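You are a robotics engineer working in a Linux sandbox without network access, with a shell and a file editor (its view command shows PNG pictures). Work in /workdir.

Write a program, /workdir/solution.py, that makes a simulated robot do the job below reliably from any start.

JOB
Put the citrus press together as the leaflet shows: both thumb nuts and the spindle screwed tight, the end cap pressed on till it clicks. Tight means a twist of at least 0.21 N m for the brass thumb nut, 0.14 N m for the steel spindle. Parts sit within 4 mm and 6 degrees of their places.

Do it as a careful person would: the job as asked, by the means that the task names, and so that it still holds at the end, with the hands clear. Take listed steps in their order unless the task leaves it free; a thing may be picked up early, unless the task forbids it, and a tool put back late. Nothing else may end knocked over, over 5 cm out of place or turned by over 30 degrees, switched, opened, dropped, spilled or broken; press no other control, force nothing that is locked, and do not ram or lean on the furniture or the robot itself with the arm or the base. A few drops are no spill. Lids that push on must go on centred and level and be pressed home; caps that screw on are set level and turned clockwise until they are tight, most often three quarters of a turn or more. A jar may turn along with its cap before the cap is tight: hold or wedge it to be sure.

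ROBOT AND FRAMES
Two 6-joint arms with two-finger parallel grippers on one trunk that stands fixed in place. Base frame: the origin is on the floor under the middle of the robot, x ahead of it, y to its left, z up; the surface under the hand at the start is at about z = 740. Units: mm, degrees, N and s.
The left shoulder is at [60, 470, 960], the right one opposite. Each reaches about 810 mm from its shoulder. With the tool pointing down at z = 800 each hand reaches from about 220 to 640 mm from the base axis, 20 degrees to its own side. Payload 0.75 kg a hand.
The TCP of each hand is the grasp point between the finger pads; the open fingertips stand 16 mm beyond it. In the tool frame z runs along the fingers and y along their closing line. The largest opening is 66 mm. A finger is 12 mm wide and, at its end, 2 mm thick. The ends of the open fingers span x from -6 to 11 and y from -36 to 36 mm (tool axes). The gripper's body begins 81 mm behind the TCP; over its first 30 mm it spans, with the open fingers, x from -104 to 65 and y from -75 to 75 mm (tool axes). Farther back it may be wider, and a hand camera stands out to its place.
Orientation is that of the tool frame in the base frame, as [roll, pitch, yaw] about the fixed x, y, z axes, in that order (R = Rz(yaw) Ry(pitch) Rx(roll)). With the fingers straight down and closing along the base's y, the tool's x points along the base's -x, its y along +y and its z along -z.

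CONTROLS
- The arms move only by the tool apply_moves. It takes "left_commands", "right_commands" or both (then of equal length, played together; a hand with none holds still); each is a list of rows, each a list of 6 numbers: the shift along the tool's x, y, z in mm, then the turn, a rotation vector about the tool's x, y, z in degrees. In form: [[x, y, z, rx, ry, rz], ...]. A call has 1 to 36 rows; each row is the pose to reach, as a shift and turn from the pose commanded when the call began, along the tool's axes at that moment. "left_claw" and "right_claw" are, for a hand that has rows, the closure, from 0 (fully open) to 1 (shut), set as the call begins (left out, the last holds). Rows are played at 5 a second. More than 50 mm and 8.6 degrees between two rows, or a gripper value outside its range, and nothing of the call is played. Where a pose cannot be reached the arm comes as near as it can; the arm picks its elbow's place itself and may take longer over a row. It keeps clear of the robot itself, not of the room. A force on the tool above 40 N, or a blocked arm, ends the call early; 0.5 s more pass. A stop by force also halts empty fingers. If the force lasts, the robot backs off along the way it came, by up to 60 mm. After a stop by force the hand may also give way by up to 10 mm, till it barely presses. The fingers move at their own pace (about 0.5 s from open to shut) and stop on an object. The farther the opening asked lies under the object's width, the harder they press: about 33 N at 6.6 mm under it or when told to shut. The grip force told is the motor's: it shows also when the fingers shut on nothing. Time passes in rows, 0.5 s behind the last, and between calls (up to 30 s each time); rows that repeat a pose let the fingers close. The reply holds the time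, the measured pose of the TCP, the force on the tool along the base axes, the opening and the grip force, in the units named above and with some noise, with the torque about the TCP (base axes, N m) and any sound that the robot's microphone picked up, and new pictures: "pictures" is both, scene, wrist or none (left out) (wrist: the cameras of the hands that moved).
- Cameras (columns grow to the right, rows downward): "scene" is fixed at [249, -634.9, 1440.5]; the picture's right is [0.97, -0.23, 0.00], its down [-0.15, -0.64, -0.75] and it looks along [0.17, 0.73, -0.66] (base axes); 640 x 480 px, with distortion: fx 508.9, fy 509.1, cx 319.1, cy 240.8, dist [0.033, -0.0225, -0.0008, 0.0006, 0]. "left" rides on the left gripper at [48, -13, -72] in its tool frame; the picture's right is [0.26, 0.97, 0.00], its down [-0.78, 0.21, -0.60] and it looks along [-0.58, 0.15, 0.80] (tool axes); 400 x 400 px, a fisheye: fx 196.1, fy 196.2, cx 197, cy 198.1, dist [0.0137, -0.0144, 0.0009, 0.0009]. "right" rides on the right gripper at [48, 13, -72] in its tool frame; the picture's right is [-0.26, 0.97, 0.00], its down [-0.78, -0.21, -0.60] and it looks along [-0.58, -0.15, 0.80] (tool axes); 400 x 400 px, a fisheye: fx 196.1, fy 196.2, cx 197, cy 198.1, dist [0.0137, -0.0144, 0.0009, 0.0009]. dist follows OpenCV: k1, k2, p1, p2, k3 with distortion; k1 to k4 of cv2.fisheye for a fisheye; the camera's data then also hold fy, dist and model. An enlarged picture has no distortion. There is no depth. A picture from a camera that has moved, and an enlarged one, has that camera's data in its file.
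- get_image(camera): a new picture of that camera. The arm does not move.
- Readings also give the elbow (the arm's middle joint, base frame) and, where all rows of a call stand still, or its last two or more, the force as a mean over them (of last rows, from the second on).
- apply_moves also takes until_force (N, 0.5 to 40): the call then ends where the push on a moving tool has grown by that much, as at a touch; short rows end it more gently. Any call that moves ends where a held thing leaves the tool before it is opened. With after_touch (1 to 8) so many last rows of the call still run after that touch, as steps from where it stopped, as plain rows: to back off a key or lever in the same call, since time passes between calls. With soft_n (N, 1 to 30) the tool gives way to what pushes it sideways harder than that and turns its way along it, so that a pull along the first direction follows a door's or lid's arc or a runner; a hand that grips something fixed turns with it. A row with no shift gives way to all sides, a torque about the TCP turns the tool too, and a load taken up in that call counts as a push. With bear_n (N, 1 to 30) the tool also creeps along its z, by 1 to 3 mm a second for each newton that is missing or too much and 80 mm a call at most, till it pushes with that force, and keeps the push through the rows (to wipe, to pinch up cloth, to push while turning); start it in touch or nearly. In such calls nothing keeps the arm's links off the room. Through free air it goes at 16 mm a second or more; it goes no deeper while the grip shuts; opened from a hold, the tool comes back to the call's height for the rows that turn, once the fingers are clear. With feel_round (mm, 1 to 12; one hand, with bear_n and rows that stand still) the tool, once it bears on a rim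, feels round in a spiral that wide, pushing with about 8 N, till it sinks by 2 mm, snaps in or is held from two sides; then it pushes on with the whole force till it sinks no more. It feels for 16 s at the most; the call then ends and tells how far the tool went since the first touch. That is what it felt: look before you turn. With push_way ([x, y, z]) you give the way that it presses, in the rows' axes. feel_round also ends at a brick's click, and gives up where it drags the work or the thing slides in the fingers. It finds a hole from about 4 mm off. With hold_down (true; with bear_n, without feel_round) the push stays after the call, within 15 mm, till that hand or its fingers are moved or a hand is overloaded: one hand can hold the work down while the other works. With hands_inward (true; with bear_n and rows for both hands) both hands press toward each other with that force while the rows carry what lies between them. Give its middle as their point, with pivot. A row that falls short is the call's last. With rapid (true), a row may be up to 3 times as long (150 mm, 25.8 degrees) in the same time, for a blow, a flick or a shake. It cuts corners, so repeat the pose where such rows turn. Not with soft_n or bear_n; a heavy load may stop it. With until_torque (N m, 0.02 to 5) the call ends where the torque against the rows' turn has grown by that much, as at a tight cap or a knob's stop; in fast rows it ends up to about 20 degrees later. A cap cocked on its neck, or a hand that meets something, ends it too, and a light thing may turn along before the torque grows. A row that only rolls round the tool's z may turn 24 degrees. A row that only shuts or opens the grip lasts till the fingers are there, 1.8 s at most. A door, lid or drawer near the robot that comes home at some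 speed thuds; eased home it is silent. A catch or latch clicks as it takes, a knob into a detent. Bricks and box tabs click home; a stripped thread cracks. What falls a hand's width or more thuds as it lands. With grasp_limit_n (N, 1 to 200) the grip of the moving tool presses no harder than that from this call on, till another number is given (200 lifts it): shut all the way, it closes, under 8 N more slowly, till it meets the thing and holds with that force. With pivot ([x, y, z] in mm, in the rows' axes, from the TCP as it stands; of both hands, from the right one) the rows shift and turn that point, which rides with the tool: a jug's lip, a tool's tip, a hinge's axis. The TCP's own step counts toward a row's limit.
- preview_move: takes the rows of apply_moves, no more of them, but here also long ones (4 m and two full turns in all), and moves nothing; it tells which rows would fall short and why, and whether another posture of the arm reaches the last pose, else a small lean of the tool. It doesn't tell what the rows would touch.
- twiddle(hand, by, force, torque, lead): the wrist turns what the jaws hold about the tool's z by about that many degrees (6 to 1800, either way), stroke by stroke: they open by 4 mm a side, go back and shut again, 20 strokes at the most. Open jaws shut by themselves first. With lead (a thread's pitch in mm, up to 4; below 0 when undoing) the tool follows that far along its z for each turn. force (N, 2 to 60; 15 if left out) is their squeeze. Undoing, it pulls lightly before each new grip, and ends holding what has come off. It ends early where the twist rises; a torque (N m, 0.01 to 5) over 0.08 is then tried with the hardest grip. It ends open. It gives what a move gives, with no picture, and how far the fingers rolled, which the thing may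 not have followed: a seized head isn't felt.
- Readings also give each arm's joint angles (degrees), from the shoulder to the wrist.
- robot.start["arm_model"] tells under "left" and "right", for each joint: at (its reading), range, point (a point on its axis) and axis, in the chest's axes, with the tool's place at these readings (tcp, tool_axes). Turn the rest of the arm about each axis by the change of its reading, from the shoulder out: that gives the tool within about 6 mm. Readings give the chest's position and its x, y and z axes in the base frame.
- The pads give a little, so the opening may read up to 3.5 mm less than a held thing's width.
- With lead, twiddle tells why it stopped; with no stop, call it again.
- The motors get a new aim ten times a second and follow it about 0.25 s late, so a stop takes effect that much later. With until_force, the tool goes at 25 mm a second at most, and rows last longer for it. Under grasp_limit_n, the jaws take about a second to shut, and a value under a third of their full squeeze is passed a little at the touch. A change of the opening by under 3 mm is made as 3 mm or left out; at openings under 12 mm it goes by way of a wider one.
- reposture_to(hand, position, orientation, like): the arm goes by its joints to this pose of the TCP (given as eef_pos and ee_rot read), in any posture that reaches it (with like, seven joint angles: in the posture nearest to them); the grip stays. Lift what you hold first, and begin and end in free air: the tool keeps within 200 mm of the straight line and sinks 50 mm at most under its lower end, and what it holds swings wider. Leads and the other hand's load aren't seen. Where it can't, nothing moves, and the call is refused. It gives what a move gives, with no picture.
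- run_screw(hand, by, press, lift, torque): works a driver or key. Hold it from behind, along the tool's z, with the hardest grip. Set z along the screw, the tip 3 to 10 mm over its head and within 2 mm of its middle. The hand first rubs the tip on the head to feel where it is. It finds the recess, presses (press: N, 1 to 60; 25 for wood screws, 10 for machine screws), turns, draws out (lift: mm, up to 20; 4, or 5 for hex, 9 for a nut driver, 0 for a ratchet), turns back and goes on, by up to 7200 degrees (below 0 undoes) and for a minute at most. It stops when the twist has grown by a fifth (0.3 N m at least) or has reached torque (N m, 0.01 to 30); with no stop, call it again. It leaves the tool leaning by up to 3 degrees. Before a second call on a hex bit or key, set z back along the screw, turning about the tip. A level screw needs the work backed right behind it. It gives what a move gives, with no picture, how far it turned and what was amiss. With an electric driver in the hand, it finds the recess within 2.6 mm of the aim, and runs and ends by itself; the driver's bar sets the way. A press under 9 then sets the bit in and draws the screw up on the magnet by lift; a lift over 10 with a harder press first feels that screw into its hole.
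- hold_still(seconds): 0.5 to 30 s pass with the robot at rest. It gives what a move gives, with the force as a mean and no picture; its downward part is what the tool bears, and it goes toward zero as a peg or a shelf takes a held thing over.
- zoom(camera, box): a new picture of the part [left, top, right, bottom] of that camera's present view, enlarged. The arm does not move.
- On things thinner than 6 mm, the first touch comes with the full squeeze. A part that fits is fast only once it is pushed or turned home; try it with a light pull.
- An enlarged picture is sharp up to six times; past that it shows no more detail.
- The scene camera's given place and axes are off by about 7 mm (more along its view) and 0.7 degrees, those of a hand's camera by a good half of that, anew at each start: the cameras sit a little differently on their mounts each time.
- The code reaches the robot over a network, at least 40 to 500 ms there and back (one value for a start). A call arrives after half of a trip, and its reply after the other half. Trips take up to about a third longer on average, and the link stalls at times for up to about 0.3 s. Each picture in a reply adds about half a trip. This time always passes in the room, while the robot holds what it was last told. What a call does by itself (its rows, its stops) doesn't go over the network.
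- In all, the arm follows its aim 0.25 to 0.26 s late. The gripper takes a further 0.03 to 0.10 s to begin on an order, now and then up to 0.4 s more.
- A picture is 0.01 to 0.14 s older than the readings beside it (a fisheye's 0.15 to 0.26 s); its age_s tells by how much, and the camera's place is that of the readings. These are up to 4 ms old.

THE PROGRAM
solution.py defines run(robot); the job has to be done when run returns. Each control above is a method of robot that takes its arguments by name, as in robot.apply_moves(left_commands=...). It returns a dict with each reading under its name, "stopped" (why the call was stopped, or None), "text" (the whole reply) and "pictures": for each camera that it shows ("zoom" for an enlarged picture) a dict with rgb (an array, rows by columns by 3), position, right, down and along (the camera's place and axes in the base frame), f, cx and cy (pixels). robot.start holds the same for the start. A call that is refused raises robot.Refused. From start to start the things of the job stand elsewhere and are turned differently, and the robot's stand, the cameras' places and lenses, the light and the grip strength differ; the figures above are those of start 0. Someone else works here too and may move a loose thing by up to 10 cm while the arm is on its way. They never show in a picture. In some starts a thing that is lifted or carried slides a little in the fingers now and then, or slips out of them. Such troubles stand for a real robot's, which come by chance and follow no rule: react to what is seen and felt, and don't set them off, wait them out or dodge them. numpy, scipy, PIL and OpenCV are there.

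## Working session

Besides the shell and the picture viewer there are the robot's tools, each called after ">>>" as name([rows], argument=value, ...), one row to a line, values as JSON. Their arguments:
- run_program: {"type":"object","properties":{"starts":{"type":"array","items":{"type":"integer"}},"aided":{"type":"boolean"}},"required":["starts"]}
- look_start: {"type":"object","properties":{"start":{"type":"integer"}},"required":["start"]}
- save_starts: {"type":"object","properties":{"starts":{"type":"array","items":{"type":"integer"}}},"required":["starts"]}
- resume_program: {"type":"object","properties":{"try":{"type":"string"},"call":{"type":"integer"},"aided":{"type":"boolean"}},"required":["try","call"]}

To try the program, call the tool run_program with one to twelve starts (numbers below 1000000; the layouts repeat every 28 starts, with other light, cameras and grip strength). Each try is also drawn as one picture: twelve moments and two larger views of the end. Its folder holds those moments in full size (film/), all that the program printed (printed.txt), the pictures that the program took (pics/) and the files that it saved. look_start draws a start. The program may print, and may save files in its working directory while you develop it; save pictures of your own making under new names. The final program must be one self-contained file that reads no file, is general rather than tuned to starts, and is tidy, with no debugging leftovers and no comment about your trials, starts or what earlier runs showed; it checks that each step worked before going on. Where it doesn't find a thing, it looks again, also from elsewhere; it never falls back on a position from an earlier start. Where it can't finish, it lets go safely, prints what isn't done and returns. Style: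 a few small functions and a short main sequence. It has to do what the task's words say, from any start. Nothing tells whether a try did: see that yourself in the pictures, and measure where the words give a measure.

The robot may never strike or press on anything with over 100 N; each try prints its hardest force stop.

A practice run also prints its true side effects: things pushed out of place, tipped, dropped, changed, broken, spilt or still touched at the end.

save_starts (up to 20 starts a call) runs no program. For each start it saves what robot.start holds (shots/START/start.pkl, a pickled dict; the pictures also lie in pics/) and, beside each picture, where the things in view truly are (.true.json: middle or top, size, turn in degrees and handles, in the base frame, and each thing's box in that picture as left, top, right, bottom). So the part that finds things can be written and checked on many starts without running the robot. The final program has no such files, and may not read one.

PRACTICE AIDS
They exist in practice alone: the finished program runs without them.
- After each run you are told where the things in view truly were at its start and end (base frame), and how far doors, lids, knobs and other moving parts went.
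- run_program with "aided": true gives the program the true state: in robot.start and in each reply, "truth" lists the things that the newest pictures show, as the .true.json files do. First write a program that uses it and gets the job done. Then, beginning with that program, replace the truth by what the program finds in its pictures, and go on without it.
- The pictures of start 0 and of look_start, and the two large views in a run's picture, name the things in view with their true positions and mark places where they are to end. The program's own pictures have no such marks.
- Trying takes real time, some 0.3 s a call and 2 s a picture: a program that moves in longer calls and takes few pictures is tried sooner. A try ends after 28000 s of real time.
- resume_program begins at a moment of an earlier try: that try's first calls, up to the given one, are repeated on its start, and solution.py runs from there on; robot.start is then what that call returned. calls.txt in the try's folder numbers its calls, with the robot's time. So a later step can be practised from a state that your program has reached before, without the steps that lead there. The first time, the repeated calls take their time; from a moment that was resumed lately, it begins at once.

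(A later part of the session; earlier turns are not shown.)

```bash
cd /workdir; cat src/j_ways.py src/k_survey.py src/l_grasps.py
```

```text
# ---------------------------------------------------------------- ways through the room

MARGINS = [1, 1, 3, 3, 3, 2, 12, 12, 8, 3]  # for the arm's pieces, and for what it holds
LEAFLET = 680.0  # it stands behind the parts, and no nearer than this
COLUMN_SKINS = [solid.skin(5) for solid in BASE.solids[1:]]
MIDDLE = np.array([520.0, 20.0, 830.0])
POSTS = {"left": (330, 370, 1070), "right": (330, -210, 1070)}
RETREAT = np.array([330.0, 520.0, 1120.0])


class Room:
    """What one arm has to keep clear of just now; or with some things supposed at other poses, or gone."""

    def __init__(self, arm, supposed=()):
        self.arm, self.held = arm, None if arm.held in dict(supposed) else arm.held
        poses = {**{thing: thing.pose for thing in arm.world.things if thing is not arm.held}, **dict(supposed)}
        things = [(thing.kind, T) for thing, T in poses.items() if T is not None]
        self.clouds = [(carry(T, kind.skin), 0) for kind, T in things]
        self.clouds += [(carry(T, skin), 5) for kind, T in things if kind is BASE for skin in COLUMN_SKINS]
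        self.clouds += [(carry(T, hull.skin), 25) for T, hull in arm_pieces(-arm.side, arm.other.joints, OPEN)]
        self.middles = np.array([(cloud.min(0) + cloud.max(0)) / 2 for cloud, _ in self.clouds])
        self.radii = np.array([norm(np.ptp(cloud, axis=0)) / 2 + berth for cloud, berth in self.clouds])
        self.leaflet = max([LEAFLET] + [thing.middle[0] + thing.kind.radius + 10 for thing in arm.world.things])

    def gaps(self, q, opening):
        """What is left, beyond the margins, between each piece of the arm and all that is near it."""
        pieces, held, gaps = arm_pieces(self.arm.side, q, opening), self.held, []
        pieces += [(pieces[0][0] @ held.local, held.kind.bounds)] if held else []
        for (T, hull), margin in zip(pieces, MARGINS):
            corners, back = carry(T, hull.corners), inv(T)
            heights = corners[:, 2] - TABLE
            found = [heights.min(), self.leaflet - (corners[:, 0] - 0.45 * heights).max(),
                     PLATFORM.beyond(corners).min()]
            apart = norm(self.middles - carry(T, hull.middle), axis=1) - self.radii - hull.radius
            for cloud, berth in itertools.compress(self.clouds, apart < 30):
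                found.append(hull.beyond(carry(back, cloud)).min() - berth)
            gaps += [gap - margin for gap in found]
        return np.array(gaps)


def routes(start, end):
    """Ever more roundabout ways between two sets of joint angles."""
    yield [start, end]
    chance = np.random.default_rng(0)
    for lift in (10, 20, 35):
        raised = [q - [0, min(lift, q[1] + 90), 0, 0, 0, 0] for q in (start, end)]
        yield from ([start, *via, end] for via in (raised[:1], raised[1:], raised))
    for _ in range(30):
        via = (start + end) / 2 + chance.uniform(-1, 1, 6) * [35, 25, 25, 50, 40, 50] - [0, 20, 0, 0, 0, 0]
        yield [start, np.clip(via, JOINT_RANGE[0] + 15, JOINT_RANGE[1] - 15), end]


def free_way(arm, goal):
    """Joint angles along a way through free air; None if none is found."""
    room = Room(arm)
    at_ends = min(room.gaps(q, arm.gap).min() for q in (arm.joints, goal))
    for least in (min(20, at_ends - 2), min(5, at_ends - 2)):
        for route in routes(arm.joints, goal):
            path = sweep(arm.side, route)
            if all(room.gaps(q, arm.gap).min() >= least for q in path):
                return path
    return None


def travel(arm, goal, may_ask=True):
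    """Takes the arm through free air to these joint angles. The other arm makes way if need be."""
    if abs(goal - arm.joints).max() > 2:
        path, other = free_way(arm, goal), arm.other
        if not path and may_ask and not other.held:
            travel(other, facing(other, RETREAT * [1, other.side, 1], MIDDLE), False)
            path = free_way(arm, goal)
        if not path:
            raise Trouble(f"no free way for the {arm.name} arm")
        arm.way_out = None
        arm.fly(path)
    arm.way_out = arm.pose


def facing(arm, place, target, spins=(0, 180), past=18):
    """The easiest joint angles that turn the camera on the target, with the hand at place and the
    fingers pointing so many degrees past it."""
    poses = [pointing(place, target, spin) @ about("y", past) for spin in spins]
    return max((q for T in poses for q in postures(arm.side, T)), key=lambda q: min(ease(q), 35) - 0.1 * norm(q[3:]))


def stand_by(arm):
    """Takes the arm to its post, from where it watches the press."""
    base = arm.world.base
    travel(arm, facing(arm, POSTS[arm.name], base.middle + 20 * UP if base else MIDDLE))


def attend(arm, height):
    """Takes the arm to its post, so that no finger hides the press at that height."""
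    travel(arm, facing(arm, POSTS[arm.name], carry(arm.world.base.pose, (0, 0, height)), past=2))


# ---------------------------------------------------------------- getting to know the table

# Where the left hand looks from; the right hand's places are their mirror images.
OUTLOOKS = [((380, 120, 1090), -20, 5), ((540, 110, 1070), -35, 25), ((570, 330, 1090), -10, 15), ((340, 330, 1120), 0, 0)]
BASE_LOOKS = [((330, 130, 1070), 80), ((380, 260, 1050), 170), ((450, 300, 1060), -70)]
TILE = 200


def tiles(arm, area):
    """Views of those squares of the area that lie well before the arm's camera."""
    counts = np.ceil(np.ptp(area, axis=0) / TILE).astype(int)
    half, views = np.ptp(area, axis=0) / counts / 2, []
    eye, ahead = Camera(arm).pose[:3, 3], Camera(arm).pose[:3, 2] + arm.pose[:3, 2]
    for middle in grid(*[np.linspace(a + h, b - h, n) for (a, b), h, n in zip(area.T, half, counts)], [TABLE]):
        if angle(middle - eye, ahead) < 40 and norm(middle - eye) < 580:
            views.append(arm.zoom(middle + grid(*[(-h - 15, h + 15) for h in half], (0, 50))))
    return [view for view in views if view]


def red_patches(views):
    """Rough poses for the base: those of the widest red patches, without what hangs on to them."""
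    red = np.uint8(colour_map({view: view.uncovered([]) for view in views}, "red", WHOLE_TABLE, 15) > 0.45)
    depth = cv2.distanceTransform(cv2.morphologyEx(red, cv2.MORPH_CLOSE, np.ones((7, 7))), cv2.DIST_L2, 5)
    cores = cv2.findContours(np.uint8(depth > 0.62 * depth.max()), cv2.RETR_EXTERNAL, cv2.CHAIN_APPROX_SIMPLE)[0]
    return [shift(*np.multiply(middle[::-1], CELL) + WHOLE_TABLE[0], TABLE) @ about("z", 90 * (wide > high) - turn)
            for middle, (wide, high), turn in map(cv2.minAreaRect, sorted(cores, key=cv2.contourArea)[:-3:-1])]


def sight_base(view, T, others):
    """Fits the base near T, however far off it truly is along the line of sight."""
    for (tilt, turn), far in itertools.product(((3, 0), (6, 0), (4, 90)), (1, 0.88, 1.13, 0.77)):
        expected, doubt = inv(view.camera.pose) @ T @ about("z", turn), spread(8, (tilt, tilt, 6))
        expected[:3, 3] *= far
        doubt[:3, :3] += np.outer(*[0.05 * inv(expected)[:3, 3]] * 2)
        seen = fit(view, BASE, expected, doubt, others, 12)
        if seen and seen.found > 0.68 and seen.count > 250:
            return seen
    return None


def lock_on(arm):
    """Finds the base with a camera whose own pose may still be off by some degrees, and ties the two together."""
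    world = arm.world
    for T in red_patches(tiles(arm, WHOLE_TABLE)):
        view = arm.zoom(carry(T, 1.15 * np.vstack(BASE.outlines)))
        if seen := view and sight_base(view, T, [thing for thing in world.things if thing.parent is world.base]):
            T = view.camera.pose @ seen.pose
            if world.base is None:
                world.base = Thing(BASE)
                world.settle(world.base, shift(*T[:2, 3], TABLE) @ about("z", heading(T[:2, 0])), 100, 20)
            half_turn = about("z", 180 * (world.base.pose[:3, 0] @ T[:3, 0] < 0))
            weight = transfer(half_turn) @ seen.weight @ transfer(half_turn)
            world.belief.measure(view.camera, world.base, seen.pose @ half_turn, weight)
            return True
    return False


def sees_base(arm, tries):
    return arm.world.refine(arm.zoom(arm.world.base.middle + 140 * BALL), arm.world.base, 0.64, tries)


def find_base(world):
    """Looks with both cameras where the base is."""
    if not any([sees_base(arm, 30) for arm in world.arms]):
        world.settle(world.base, world.base.pose, 40, 20)
        if not any([lock_on(arm) or sees_base(arm, 60) for arm in world.arms]):
            raise Trouble("the base was not found")


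def calibrate(arm):
    """Looks at the base from all round, which shows how far the arm's joints are off."""
    world, mirror, seen = arm.world, np.array([1, arm.side, 1]), int(lock_on(arm))
    for k, (place, spin) in itertools.product((0, 1, -0.5), BASE_LOOKS):
        place, spin = np.add(place, (-30 * k, -40 * k, 20 * abs(k))) * mirror, (spin - 40 * k) * arm.side
        travel(arm, facing(arm, place, world.base.middle if world.base else MIDDLE, [spin]))
        seen += seen and sees_base(arm, 20) or lock_on(arm)
        if seen == 4:
            return
    if seen < 2:
        raise Trouble("the base was not found")


def overview(arm):
    """Views of the arm's side of the table from above, from somewhat other places each time."""
    world, views = arm.world, []
    aside = about("z", 137 * world.rounds)[:3, 0] * 35 * bool(world.rounds)
    for place, yaw, tilt in OUTLOOKS:
        T = leaning((place + aside) * [1, arm.side, 1], yaw * arm.side, tilt)
        with contextlib.suppress(Trouble):
            travel(arm, postures(arm.side, T)[0])
        sees_base(arm, 4)
        views += tiles(arm, WHOLE_TABLE)
    arm.wood = wood_tint([view.image for view in views])
    stand_by(arm)
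    return views


def missing(world):
    kinds = [thing.kind for thing in world.things]
    return [kind for kind in LOOSE for _ in range(kind.count - kinds.count(kind))]


def search(world, views, area):
    """Adds to the known things those missing ones that the views show in the area."""
    for odd, enough in ((world.rounds > 0, 1.28), (True, 1.1), (True, 0.98 - 0.04 * world.leeway)):
        for merit, kind, T in candidates(dict.fromkeys(missing(world)), views, area, world.things, odd):
            if merit > enough and kind in missing(world) and not clashes(kind, T, world.things):
                thing = Thing(kind)
                world.settle(thing, T)
                for view in best_views(views, thing.middle, 3):
                    world.refine(view, thing)


def tabletop(world, views):
    """The table before the leaflet. Its edges lie beyond the things' middles, where it gets darker most steeply."""
    light = colour_map({view: view.uncovered([]) for view in views}, "table", WHOLE_TABLE, 0)
    middles = (np.array([thing.middle[:2] for thing in world.things]) - WHOLE_TABLE[0]) / CELL
    low, high = np.clip([middles.min(0), middles.max(0)], 4, np.subtract(light.shape, 5)).astype(int)
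    rise_x = np.median((light[4:] - light[:-4])[:, low[1]:high[1]], 1)
    rise_y = np.median((light[:, 4:] - light[:, :-4])[low[0]:high[0]], 0)
    near, right, left = rise_x[:low[0]].argmax(), rise_y[:low[1]].argmax(), high[1] + rise_y[high[1] - 2:].argmin() - 2
    (near, right), (_, left) = (np.array([(near, right), (near, left)]) + 2) * CELL + WHOLE_TABLE[0]
    return Hull(grid((near, LEAFLET), (right, left)))


def survey(world):
    for arm in world.arms:
        arm.follow(sweep(arm.side, [arm.joints, arm.joints - [0, 12, 0, 0, 0, 0]]))
    for arm in world.arms:
        stand_by(arm)
    views = []
    for arm in world.arms:
        calibrate(arm)
        views += overview(arm)
    search(world, views, WHOLE_TABLE)
    world.tabletop = tabletop(world, views)
    if missing(world):
        look_round(world)


def look_round(world):
    """Checks that the loose things still are where they were, and searches for those that are not."""
    world.rounds += 1
    views = [view for arm in world.arms for view in overview(arm)]
    for thing in world.loose():
        world.settle(thing, thing.pose, 1, 1)
        if sum(bool(world.refine(view, thing, 0.5)) for view in best_views(views, thing.middle, 5)) < 2:
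            world.lose(thing)
    search(world, views, WHOLE_TABLE)


# ---------------------------------------------------------------- choosing a grasp

# A way to hold a part: its width there, how far down the fingers may reach, the tilts of the tool, how
# far from the middle, by how much more the tool tilts on its way out of the press, the tool's spins,
# a cost for a poor view or hold of the part, and the fingers' opening if it is not the usual one.
Grip = namedtuple("Grip", "width low tilts off swing spins poor opening", defaults=[(0, 0), 0, (0, 180), 0, None])
GRIPS = {DISH: [Grip(58, 6.5, (0, 25, 35, 45)), Grip(58, 6.5, (45,), swing=30)],
         BEAKER: [Grip(56, 46, (0, 25, 35, 50, 60)), Grip(56, 46, (50,), swing=28)],
         SLEEVE: [Grip(22, 60, (0, 35, 55, 62))],
         BRACKET: [Grip(58, 1.5, (0, 10, 25, 35, 44))],
         CONE: [Grip(58, 21, (0, 25, 35, 45, 60))],
         SIEVE: [Grip(54, 8.5, (0, 25, 35, 45))],
         REAMER: [Grip(36, 9, (0, 25, 35, 45)), Grip(36, 5, (70,), poor=1)],
         SPRING: [Grip(19.6, 36, (35, 55), spins=(0,)), Grip(19.6, 36, (0,), poor=2.2),
                  Grip(19.6, 36, (35, 55), spins=(180,), poor=1)],
         PLATE: [Grip(56, 1.5, (0, 25, 35, 44))],
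         BRIDGE: [Grip(30, 2.5, (0, 25, 35, 44))],
         NUT: [Grip(29.4, 6, (0, 25, 38, 48))],
         SPINDLE: [Grip(26, 29, (0, 25, 40, 55, 70, 90, 125, 140)), Grip(15.5, 25.5, (90,), (-12, 0), spins=(90, -90), poor=0.25),
                   *(Grip(15.5, 25.5, (90,), (-8.5, 10 * side), spins=(90 * side,), poor=2) for side in (1, -1)),
                   Grip(10, 49, (40, 55, 70, 90), poor=2, opening=22), Grip(9.6, 8, (90, 110, 125, 140), poor=2, opening=22)],
         WHEEL: [Grip(54.8, 2, (0, 25, 35, 45))],
         CAP: [Grip(20, 2.5, (0, 25, 35, 48)), Grip(20, 6, (37,))],
         BASE: [Grip(9, 46, (66, 72), (22, 0)), Grip(9, 60, (66,), (22, 0))]}
# For parts that have fallen upside down: the width, and how far down the fingers may reach.
UPSIDE_DOWN = {DISH: (58, 2), BEAKER: (50.5, 30), CONE: (58, 1.5), SIEVE: (54, 1.5), NUT: (29.4, 1.5), CAP: (20, 4)}
HOVER = 90

Visit = namedtuple("Visit", "cost frame above")
Move = namedtuple("Move", "cost thing arm hold pick place")


class Hold:
    """The tool's pose on a part that stands at rest."""

    def __init__(self, grip, tilt, spin, rest=np.eye(4)):
        T = leaning((*grip.off, 0), 0, tilt, spin) @ inv(PAD if tilt else shift(z=PAD[2, 3]))
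        tips = np.vstack([finger(sign, grip.width).corners[:4] for sign in (1, -1)])
        self.pose = inv(rest) @ shift(z=grip.low - carry(T, tips)[:, 2].min()) @ T
        self.width, self.opening, self.tilt = grip.width, grip.opening or np.clip(grip.width + 16, 36, OPEN), tilt
        self.swing, self.cost = grip.swing, min(tilt, 60) / 30 + grip.swing / 60 + grip.poor


def holds_on(grips, rest=np.eye(4)):
    return [Hold(grip, tilt, spin, rest) for grip in grips for tilt in grip.tilts for spin in grip.spins if tilt or not spin]


HOLDS = {kind: holds_on(grips) for kind, grips in GRIPS.items()}
for each, (width, low) in UPSIDE_DOWN.items():
    HOLDS[each] += holds_on([Grip(width, low, (0, 25, 40, 48))], each.rests[-1])


def upside_down(thing):
    return thing.kind in UPSIDE_DOWN and thing.pose[2, 2] < -0.8


def turns_of(kind, T):
    """The frames that leave a part at T as it is."""
    level = kind.symmetry or abs(T[2, 2]) > 0.998
    step = kind.symmetry or (5 if abs(T[2, 2]) < 0.2 else 15)
    return [T @ about("z", turn + (0 if level else heading(T[2]))) for turn in range(0, 360, step)]


def best_visit(room, frames, hold, rise):
    """Of the part's frames, the one on which the hand can best come straight down by rise."""
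    side, error, leeway, options, best = room.arm.side, room.arm.joints - room.arm.command, room.arm.world.leeway, [], None
    for frame in frames:
        T = frame @ hold.pose
        for q in postures(side, T) if T[2, 2] < -0.3 else ():
            top = shift(z=rise) @ T @ about("y", hold.swing * np.sign(T[2, 0]) * (rise > HOVER))
            path = ease(q - error) > -leeway and straight(side, q, top, 25)
            worst = min(map(ease, np.array([q] + path) - error)) if path else 0
            if path and worst > 0.3 - leeway:
                cramped = 2 * ramp(worst, 30, 0) ** 2 + 3 * max(-worst, 0)
                options.append((cramped + norm(q[3:]) / 300 + 3 * abs(T[2, 1]), frame, [q] + path))
    for cost, frame, path in sorted(options, key=first):
        if best and cost > best.cost:
            break
        crowding = 0
        for q in path:
            gaps = room.gaps(q, hold.opening)
            lacking = max(-gaps.min(), 0)
            crowding = max(crowding, (ramp(gaps, 14, 0) ** 2).sum() + 3 * lacking + 100 * (lacking > leeway))
            if crowding > 100:
                break
        if crowding < 100 and (best is None or cost + crowding / 2 < best.cost):
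            best = Visit(cost + crowding / 2, frame, path[-1])
    return best


def visits(world, thing, T, supposed=()):
    """For a thing supposed at T: a function that gives an arm's best visit with a hold, or None."""
    room, frames = functools.cache(lambda arm: Room(arm, {**dict(supposed), thing: T})), turns_of(thing.kind, T)
    in_press = clearance(T[:2, 3], BASE, world.base.pose) < 0
    rise = max(TABLE + TIP + 25 - T[2, 3], 35) if in_press else HOVER
    return functools.cache(lambda arm, hold: best_visit(room(arm), frames, hold, rise))


def best_move(world, thing, picks, places):
    moves = [Move(hold.cost + pick.cost + place.cost + 0.7 * world.failed.count((arm, hold)), thing, arm, hold, pick, place)
             for arm in world.arms for hold in HOLDS[thing.kind]
             if (place := places(arm, hold)) and (pick := picks(arm, hold))]
    return min(moves, key=lambda move: move.cost, default=None)


def spots(world, thing, kept_free=(), lean=None):
    """Free poses for a thing on the table, outside the outlines to be kept free; the handiest first.
    At a lean at which it cannot rest, it tips over by itself when it is let go."""
    kind, axes = thing.kind, [np.arange(a, b, CELL) for a, b in WHOLE_TABLE.T]
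    cells, places = grid(*axes), grid(np.arange(240, 690, 15.0), np.arange(-450, 460, 15.0))
    room = np.min([clearance(cells, other.kind, other.pose) - 15 * (other.kind is BASE)
                   for other in world.things if other is not thing] + [hull.beyond(cells) for hull in kept_free], 0)
    room = np.where(world.tabletop.beyond(cells) < -12, room, 0).reshape(len(axes[0]), -1)
    own_side = thing.parent.side if thing.parent in world.arms else np.sign(thing.middle[1] + 1e-6)
    reaches = [norm(places - shoulder(side)[:2], axis=1) for side in (1, own_side)]
    awkward, options = sum(ramp(far, 480, 780) ** 2 + ramp(far, 330, 200) for far in reaches), []
    lean = (180 if upside_down(thing) else 90 * (kind is SPINDLE)) if lean is None else lean
    rest = next((T for T in kind.rests if abs(angle(T[:3, 2], UP) - lean) < 8), about("y", lean))
    rest = shift(z=-carry(rest, kind.skin)[:, 2].min()) @ rest
    for yaw in np.arange(0, kind.symmetry or 1, 15) if abs(rest[2, 2]) > 0.99 else np.arange(0, 360, 45):
        under = (places[:, None] + carry(about("z", yaw) @ rest, kind.skin[::5])[:, :2] - WHOLE_TABLE[0]) / CELL
        free = room[tuple(np.clip(under.round().astype(int), 0, np.subtract(room.shape, 1)).T)].min(0)
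        merit = np.where(free > 12, ramp(free, 0, 60) - awkward, -np.inf)
        while np.isfinite(merit.max()):
            options.append((merit.max(), shift(*places[merit.argmax()], TABLE) @ about("z", yaw) @ rest))
            merit[norm(places - places[merit.argmax()], axis=1) < 40] = -np.inf
    return [T for _, T in sorted(options, key=first, reverse=True)]


def move_aside(world, thing, free):
    """A move that takes a thing to one of the first of these spots, if there is one."""
    here = visits(world, thing, thing.pose)
    moves = (best_move(world, thing, here, visits(world, thing, spot)) for spot in itertools.islice(free, 40))
    return next(filter(None, moves), None) if best_move(world, thing, here, here) else None


def relay(world, thing, here, there, lean=None):
    """The best move of a thing to a spot from where a second move takes it there; (cost, move) or None."""
    relays = []
    for spot in spots(world, thing, (), lean)[:40 + 2 * (lean or 0)] if best_move(world, thing, here, here) else ():
        between = visits(world, thing, spot)
        second = len(relays) < 3 and best_move(world, thing, between, there)
        if move := second and best_move(world, thing, here, between):
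            relays.append((move.cost + second.cost, move))
    return min(relays, key=first, default=None)


def turn_over(world, thing):
    """A move that lays an upside-down thing on its side, from where it can be stood up; or takes it to more room."""
    upright = visits(world, thing, spots(world, thing, (), 0)[0])
    found = relay(world, thing, visits(world, thing, thing.pose), upright, 90)
    return found[1] if found else move_aside(world, thing, spots(world, thing))


def next_move(world, things, goal):
    """The move that takes one of the things to goal; else one to a spot from where it can get there;
    else one that makes room. Tells whether it is the first of these."""
    ends = [(thing, visits(world, thing, thing.pose), visits(world, thing, goal)) for thing in things]
    if direct := [move for end in ends if (move := best_move(world, *end))]:
        return min(direct, key=first), True
    if relays := [found for end in ends if (found := relay(world, *end))]:
        return min(relays, key=first)[1], False
    if move := upside_down(things[0]) and turn_over(world, things[0]):
        return move, False
    thing, here, _ = ends[0]
    crowded = goal if best_move(world, thing, here, here) else thing.pose
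    near = sorted(set(world.loose()) - {thing}, key=lambda other: norm(other.middle - crowded[:3, 3]))
    for k, other in enumerate(near[:5], 1):
        freed = visits(world, thing, crowded, dict.fromkeys(near[:k]))
        free = (T for T in spots(world, other) if norm((T - crowded)[:2, 3]) > 60 + norm(other.middle - crowded[:3, 3]))
        if move := best_move(world, thing, freed, freed) and move_aside(world, other, free):
            return move, False
    raise Trouble(f"the {thing.kind.name} cannot be got to its place")
```

```bash
cd /workdir; cat src/m_skills.py src/n_tow.py
```

```text
# ---------------------------------------------------------------- taking and putting down

def raised(T, by):
    return shift(z=by) @ T


def steer(arm, T, within=1.0, step=20):
    """Brings the tool to T, with a few corrections if need be."""
    for tries in range(6):
        miss = norm(twist(arm.pose, T).reshape(2, 3), axis=1).max()
        if miss < within + 3 * (tries == 5):
            return
        arm.go(T, step=step)
    raise Trouble(f"the {arm.name} hand stays {miss:.0f} mm off its aim")


def sees(arm, thing):
    """Looks for a thing, and if need be again, allowing for it having moved a little.
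    Tells whether it was found; None if too little of it shows to tell."""
    for tries in (2, 16):
        if found := arm.world.examine(arm, thing.middle, thing.kind.bounds.radius + 8 + tries, tries).get(thing):
            break
        arm.world.mistrust(thing)
    return found


def confirm(arm, thing, may_be_hidden=False):
    """Makes sure of a thing. A loose one may turn out to stand higher, on another part."""
    found = sees(arm, thing)
    if found is False and thing in arm.world.loose():
        arm.world.belief.loosen(thing, about_point(spread((0, 0, 6), 0), inv(thing.pose) @ shift(*thing.middle)))
        found = sees(arm, thing)
    if not (found or may_be_hidden and found is None):
        raise Trouble(f"the {thing.kind.name} is not where it was")


def shut(arm, thing, hold):
    arm.hold = hold
    arm.play([arm.command] * 4, grasp_limit_n=200, **{arm.name + "_claw": 1})
    if not -5 < arm.gap - hold.width < 2:
        raise Trouble(f"the fingers shut to {arm.gap} mm on the {thing.kind.name}")


def grasp(arm, thing, hold, aim):
    """Shuts the fingers on a thing, which centres it between them. Aim is the tool's intended pose on it."""
    off = twist(thing.pose @ aim, arm.pose) * [1, 0, 1, 0, 1, 0]
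    shut(arm, thing, hold)
    arm.held, thing.parent, thing.local = thing, arm, inv(moved(aim, off))
    arm.world.belief.define(thing, about_point(spread((1, 0.3, 1), (1, 4, 1)), aim @ PAD))


def approach(arm, thing, hold, visit):
    """Brings the open fingers down round a thing. Gives the tool's intended pose on it."""
    aim = inv(thing.pose) @ visit.frame @ hold.pose
    travel(arm, visit.above)
    arm.open(hold.opening)
    confirm(arm, thing, may_be_hidden=True)
    clear = carry(thing.pose, thing.kind.skin)[:, 2].max() + 26 - (thing.pose @ aim)[2, 3]
    clear = min(clear, arm.pose[2, 3] - (thing.pose @ aim)[2, 3])
    arm.way_out = raised(thing.pose @ aim, arm.pose[2, 3] - (thing.pose @ aim)[2, 3])
    arm.go(raised(thing.pose @ aim, clear))
    confirm(arm, thing)
    steer(arm, raised(thing.pose @ aim, clear), 2)
    steer(arm, thing.pose @ aim, 1.2, step=8)
    return aim


def lift_out(arm, first_rise=15):
    """Takes the hand straight up a little, then back the way that it came down."""
    arm.go(raised(arm.pose, first_rise), step=6)
    if arm.way_out is not None and arm.way_out[2, 3] > arm.pose[2, 3] + 5:
        arm.go(arm.way_out)


def pick(move):
    arm, thing = move.arm, move.thing
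    arm.world.heard, arm.world.trying = "", (arm, move.hold)
    grasp(arm, thing, move.hold, approach(arm, thing, move.hold, move.pick))
    lift_out(arm)
    confirm(arm, thing)


def tool_for(arm, goal):
    """The tool pose that puts the held thing at goal, turned about its axis as it is now."""
    turn, symmetry = heading((inv(goal) @ arm.held.pose)[:2, 0]), arm.held.kind.symmetry
    return goal @ about("z", round(turn / symmetry) * symmetry if symmetry else turn) @ inv(arm.held.local)


def offset(thing, goal):
    """How far the thing's underside is from goal: sideways at the worst end, in height, and its tilt."""
    T, reach = inv(goal) @ thing.pose, COLUMN * bool(thing.kind.symmetry)
    ends = carry(T, [(x * np.sign(T[0, 0]), 0, 0) for x in (-reach, reach)]) - [(-reach, 0, 0), (reach, 0, 0)]
    return norm(ends[:, :2], axis=1).max(), ends[:, 2].max(), angle(T[:3, 2], UP)


def watch(arm):
    """Looks with both cameras at the underside of the held thing, and at what lies round it."""
    world, thing = arm.world, arm.held
    ends, radius = ((-COLUMN, COLUMN), 32) if thing.kind.symmetry else ((0,), max(thing.kind.radius + 10, 30))
    for each in (arm, arm.other):
        found = [world.examine(each, carry(thing.pose, (x, 0, 5)), radius).get(thing) for x in ends]
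        if False in found and True not in found and not sees(each, thing) and each is arm:
            raise Trouble(f"the {thing.kind.name} is not in the fingers as it was")


def align(arm, goal, within):
    for _ in range(4):
        sideways, height, tilt = offset(arm.held, goal)
        if sideways < within and abs(height) < 2.5 and tilt < 1.5:
            return
        arm.go(tool_for(arm, goal), step=12)


def let_go(arm):
    """Opens the fingers and takes them out."""
    arm.held = None
    arm.open(arm.hold.opening)
    lift_out(arm, 25)


def put_down(arm, visit):
    """Carries the held thing to a spot on the table."""
    thing, spot = arm.held, visit.frame
    travel(arm, visit.above)
    sees(arm, thing)
    arm.go(tool_for(arm, raised(spot, 12)))
    sees(arm, thing)
    steer(arm, tool_for(arm, raised(spot, 6)), 2, step=8)
    arm.go(tool_for(arm, raised(spot, -3)), step=3, touching=True)
    arm.world.settle(thing, spot, 3, 3)
    let_go(arm)
    confirm(arm, thing)
    stand_by(arm)


def set_down(move):
    pick(move)
    put_down(move.arm, move.place)


# ---------------------------------------------------------------- bringing the base within reach
# The nuts and the spindle are turned with the left hand upright over them. Where the base stands
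# too far off for that, the hand pulls it nearer by one column, and it trails behind.

STATION = np.array([380.0, 90.0])
STRIDE, FARTHEST = 10, 45  # in mm, and in strides
STRIDES = 10  # in one pull; in longer ones the column creeps out of the fingers


def within_reach(T, spare=0):
    far = norm(carry(T, grid((-COLUMN, 0, COLUMN), [0], [0]))[:, :2] - shoulder(1)[:2], axis=1)
    return (far + spare < [535, 510, 535]).all()


def trailed(T, x, way):
    """The base's pose after a short pull on the column at x."""
    turn = np.degrees(x * way @ T[:3, 1] / (COLUMN ** 2 + 76 ** 2))
    return shift(*way) @ T @ shift(x) @ about("z", turn) @ shift(-x)


class Pull:
    """A straight pull on one column that brings the base within reach."""

    def __init__(self, world, x, way):
        self.world, self.x, self.way, self.trail = world, x, way, [world.base.pose]
        while not within_reach(self.trail[-1], 12) and len(self.trail) < FARTHEST:
            self.trail.append(trailed(self.trail[-1], x, STRIDE * way))
        self.outlines = [Hull(carry(T, BASE.outlines[0])[:, :2]) for T in self.trail]
        self.arm, self.hand, self.hold, self.visit = None, [], None, None

    def nearest(self, thing, T, strides=FARTHEST):
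        """How near the base comes to a thing at T, less what is allowed for its straying."""
        points = carry(T, thing.kind.skin[::3])[:, :2]
        gaps = [outline.beyond(points).min() for outline in self.outlines[:strides + 2]]
        return min(gap - min(10 + k, 22, gaps[0] - 3 + k / 2) for k, gap in enumerate(gaps))

    def cost(self):
        hit = [thing.kind for thing in self.world.things if thing.kind is not BASE and self.nearest(thing, thing.pose) < 0]
        overhang = self.world.tabletop.beyond(self.outlines[-1].corners).max()
        if RACK in hit or overhang > 15 or not within_reach(self.trail[-1]):
            return np.inf
        return sum(3 if kind.symmetry else 1 for kind in hit) + len(self.trail) / 20 + norm(self.trail[-1][:2, 3] - STATION) / 120

    def find_grasp(self, arm):
        """Chooses how this hand takes the column, were the loose things out of the way."""
        base, gone, self.arm = self.world.base, dict.fromkeys(self.world.loose()), arm
        frames = [base.pose @ shift(self.x) @ about("z", turn) for turn in range(0, 360, 15)]
        frames = [frame for frame in frames if angle(frame[:3, 0], -self.way) < (50 if arm.side > 0 else 120)]
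        options = [(visit.cost + hold.cost, hold, visit) for hold in HOLDS[BASE]
                   if (visit := best_visit(Room(arm, gone), frames, hold, TIP - 15))]
        for strides, (_, self.hold, self.visit) in itertools.product((FARTHEST, STRIDES), sorted(options, key=first)):
            T, trail = self.visit.frame @ self.hold.pose, self.trail[1:strides + 1]
            down = straight(arm.side, self.visit.above, T)
            along = down and straight(arm.side, down[-1], shift(*self.way * STRIDE * (len(trail) - 0.1)) @ T, STRIDE)
            if along and all(Room(arm, {**gone, base: T}).gaps(q, self.hold.opening).min() > 0 for q, T in zip(along, trail)):
                self.hand = down[-6:] + along
                return True
        return False

    def blocked_by(self, thing, T, strides=FARTHEST):
        room = Room(self.arm, {**dict.fromkeys(self.world.things), thing: T})
        return self.nearest(thing, T, strides) < 0 or any(
            room.gaps(q, self.hold.opening).min() < 3 for q in self.hand[:strides + 7])

    def cuts_off(self, thing, T):
        """Whether the base, at the end of its way, keeps both hands from a thing at T."""
        world = self.world
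        there = visits(world, thing, T, {**dict.fromkeys(world.loose()), world.base: self.trail[-1]})
        return not any(there(arm, hold) for arm in world.arms for hold in HOLDS[thing.kind])

    def set_aside(self, thing, strides=FARTHEST):
        """A move that takes a thing out of the way of so many strides, if there is one."""
        free = (T for T in spots(self.world, thing, self.outlines[:strides + 2:3])
                if norm((T - thing.pose)[:2, 3]) > 20 and not self.blocked_by(thing, T, strides) and not self.cuts_off(thing, T))
        return move_aside(self.world, thing, free)

    def clearing(self):
        """The move that has to come before the pull, if any; and whether things are left that block
        its first strides, or that it cuts off."""
        things = sorted(self.world.loose(), key=lambda thing: (not thing.kind.symmetry, -thing.middle[2]))
        blockers = [thing for thing in things if self.blocked_by(thing, thing.pose)]
        urgent = [thing for thing in blockers if self.blocked_by(thing, thing.pose, STRIDES)]
        rescues = [self.set_aside(thing) for thing in things if thing not in blockers and self.cuts_off(thing, thing.pose)]
        moves = itertools.chain(map(self.set_aside, blockers), (self.set_aside(thing, STRIDES) for thing in urgent), rescues)
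        move = next(filter(None, moves), None)
        return move, urgent and not move, not all(rescues)


def choose_pull(world):
    """The best pull, and the move that has to come before it, if any."""
    home = heading(shoulder(1) - world.base.middle)
    pulls = [Pull(world, x, about("z", home + turn)[:3, 0]) for x in (-COLUMN, COLUMN) for turn in range(-40, 66, 7)]
    pulls, makeshift = sorted(((pull.cost(), pull) for pull in pulls), key=first), None
    for arm, (cost, pull) in itertools.product(world.arms, pulls):
        if cost < np.inf and pull.find_grasp(arm):
            move, blocked, cuts_off = pull.clearing()
            if not blocked and not cuts_off:
                return pull, move
            makeshift = makeshift or not blocked and (copy.copy(pull), move)
    if not makeshift:
        raise Trouble("the base cannot be pulled within reach")
    return makeshift


def strain(arm, T):
    """Commands the tool to T from the command that stands, whatever holds it back."""
    goal = arm.commands_for(min(postures(arm.side, T), key=lambda q: norm(q - arm.joints))).mean(0)
    arm.play(sweep(arm.side, [arm.command, (arm.command + goal) / 2, goal]))


def tow(pull):
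    """Pulls the base some way, and looks where it has got to."""
    world, arm = pull.world, pull.arm
    base, T, strides = world.base, world.base.pose, min(len(pull.trail) - 1, STRIDES)
    approach(arm, base, pull.hold, pull.visit)
    shut(arm, base, pull.hold)
    start, lead, out = arm.pose, 5 * pull.way, arm.way_out
    with contextlib.suppress(Trouble):  # an arm that is held back too far ends this pull early
        for far in STRIDE * np.minimum(np.arange(1.5, strides + 4, 1.5), strides + 0.5):
            before, aim = arm.pose, shift(*pull.way * far) @ start
            strain(arm, shift(*lead) @ aim)
            lead = np.clip(lead + (aim - arm.pose)[:3, 3] * [0.7, 0.7, 0], -70, 70)
            T = trailed(T, pull.x, (arm.pose - before)[:3, 3] * [0.88, 0.88, 0])
    arm.way_out = shift(*(arm.pose - start)[:2, 3]) @ out
    world.settle(base, T, 6, 8)
    strain(arm, arm.pose)
    let_go(arm)
    stand_by(arm)
    find_base(world)


def bring_base_near(world):
    for _ in range(24):
        if within_reach(world.base.pose):
            return
        pull, move = choose_pull(world)
        if move:
            set_down(move)
        else:
            tow(pull)
    raise Trouble("the base did not come within reach")
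```

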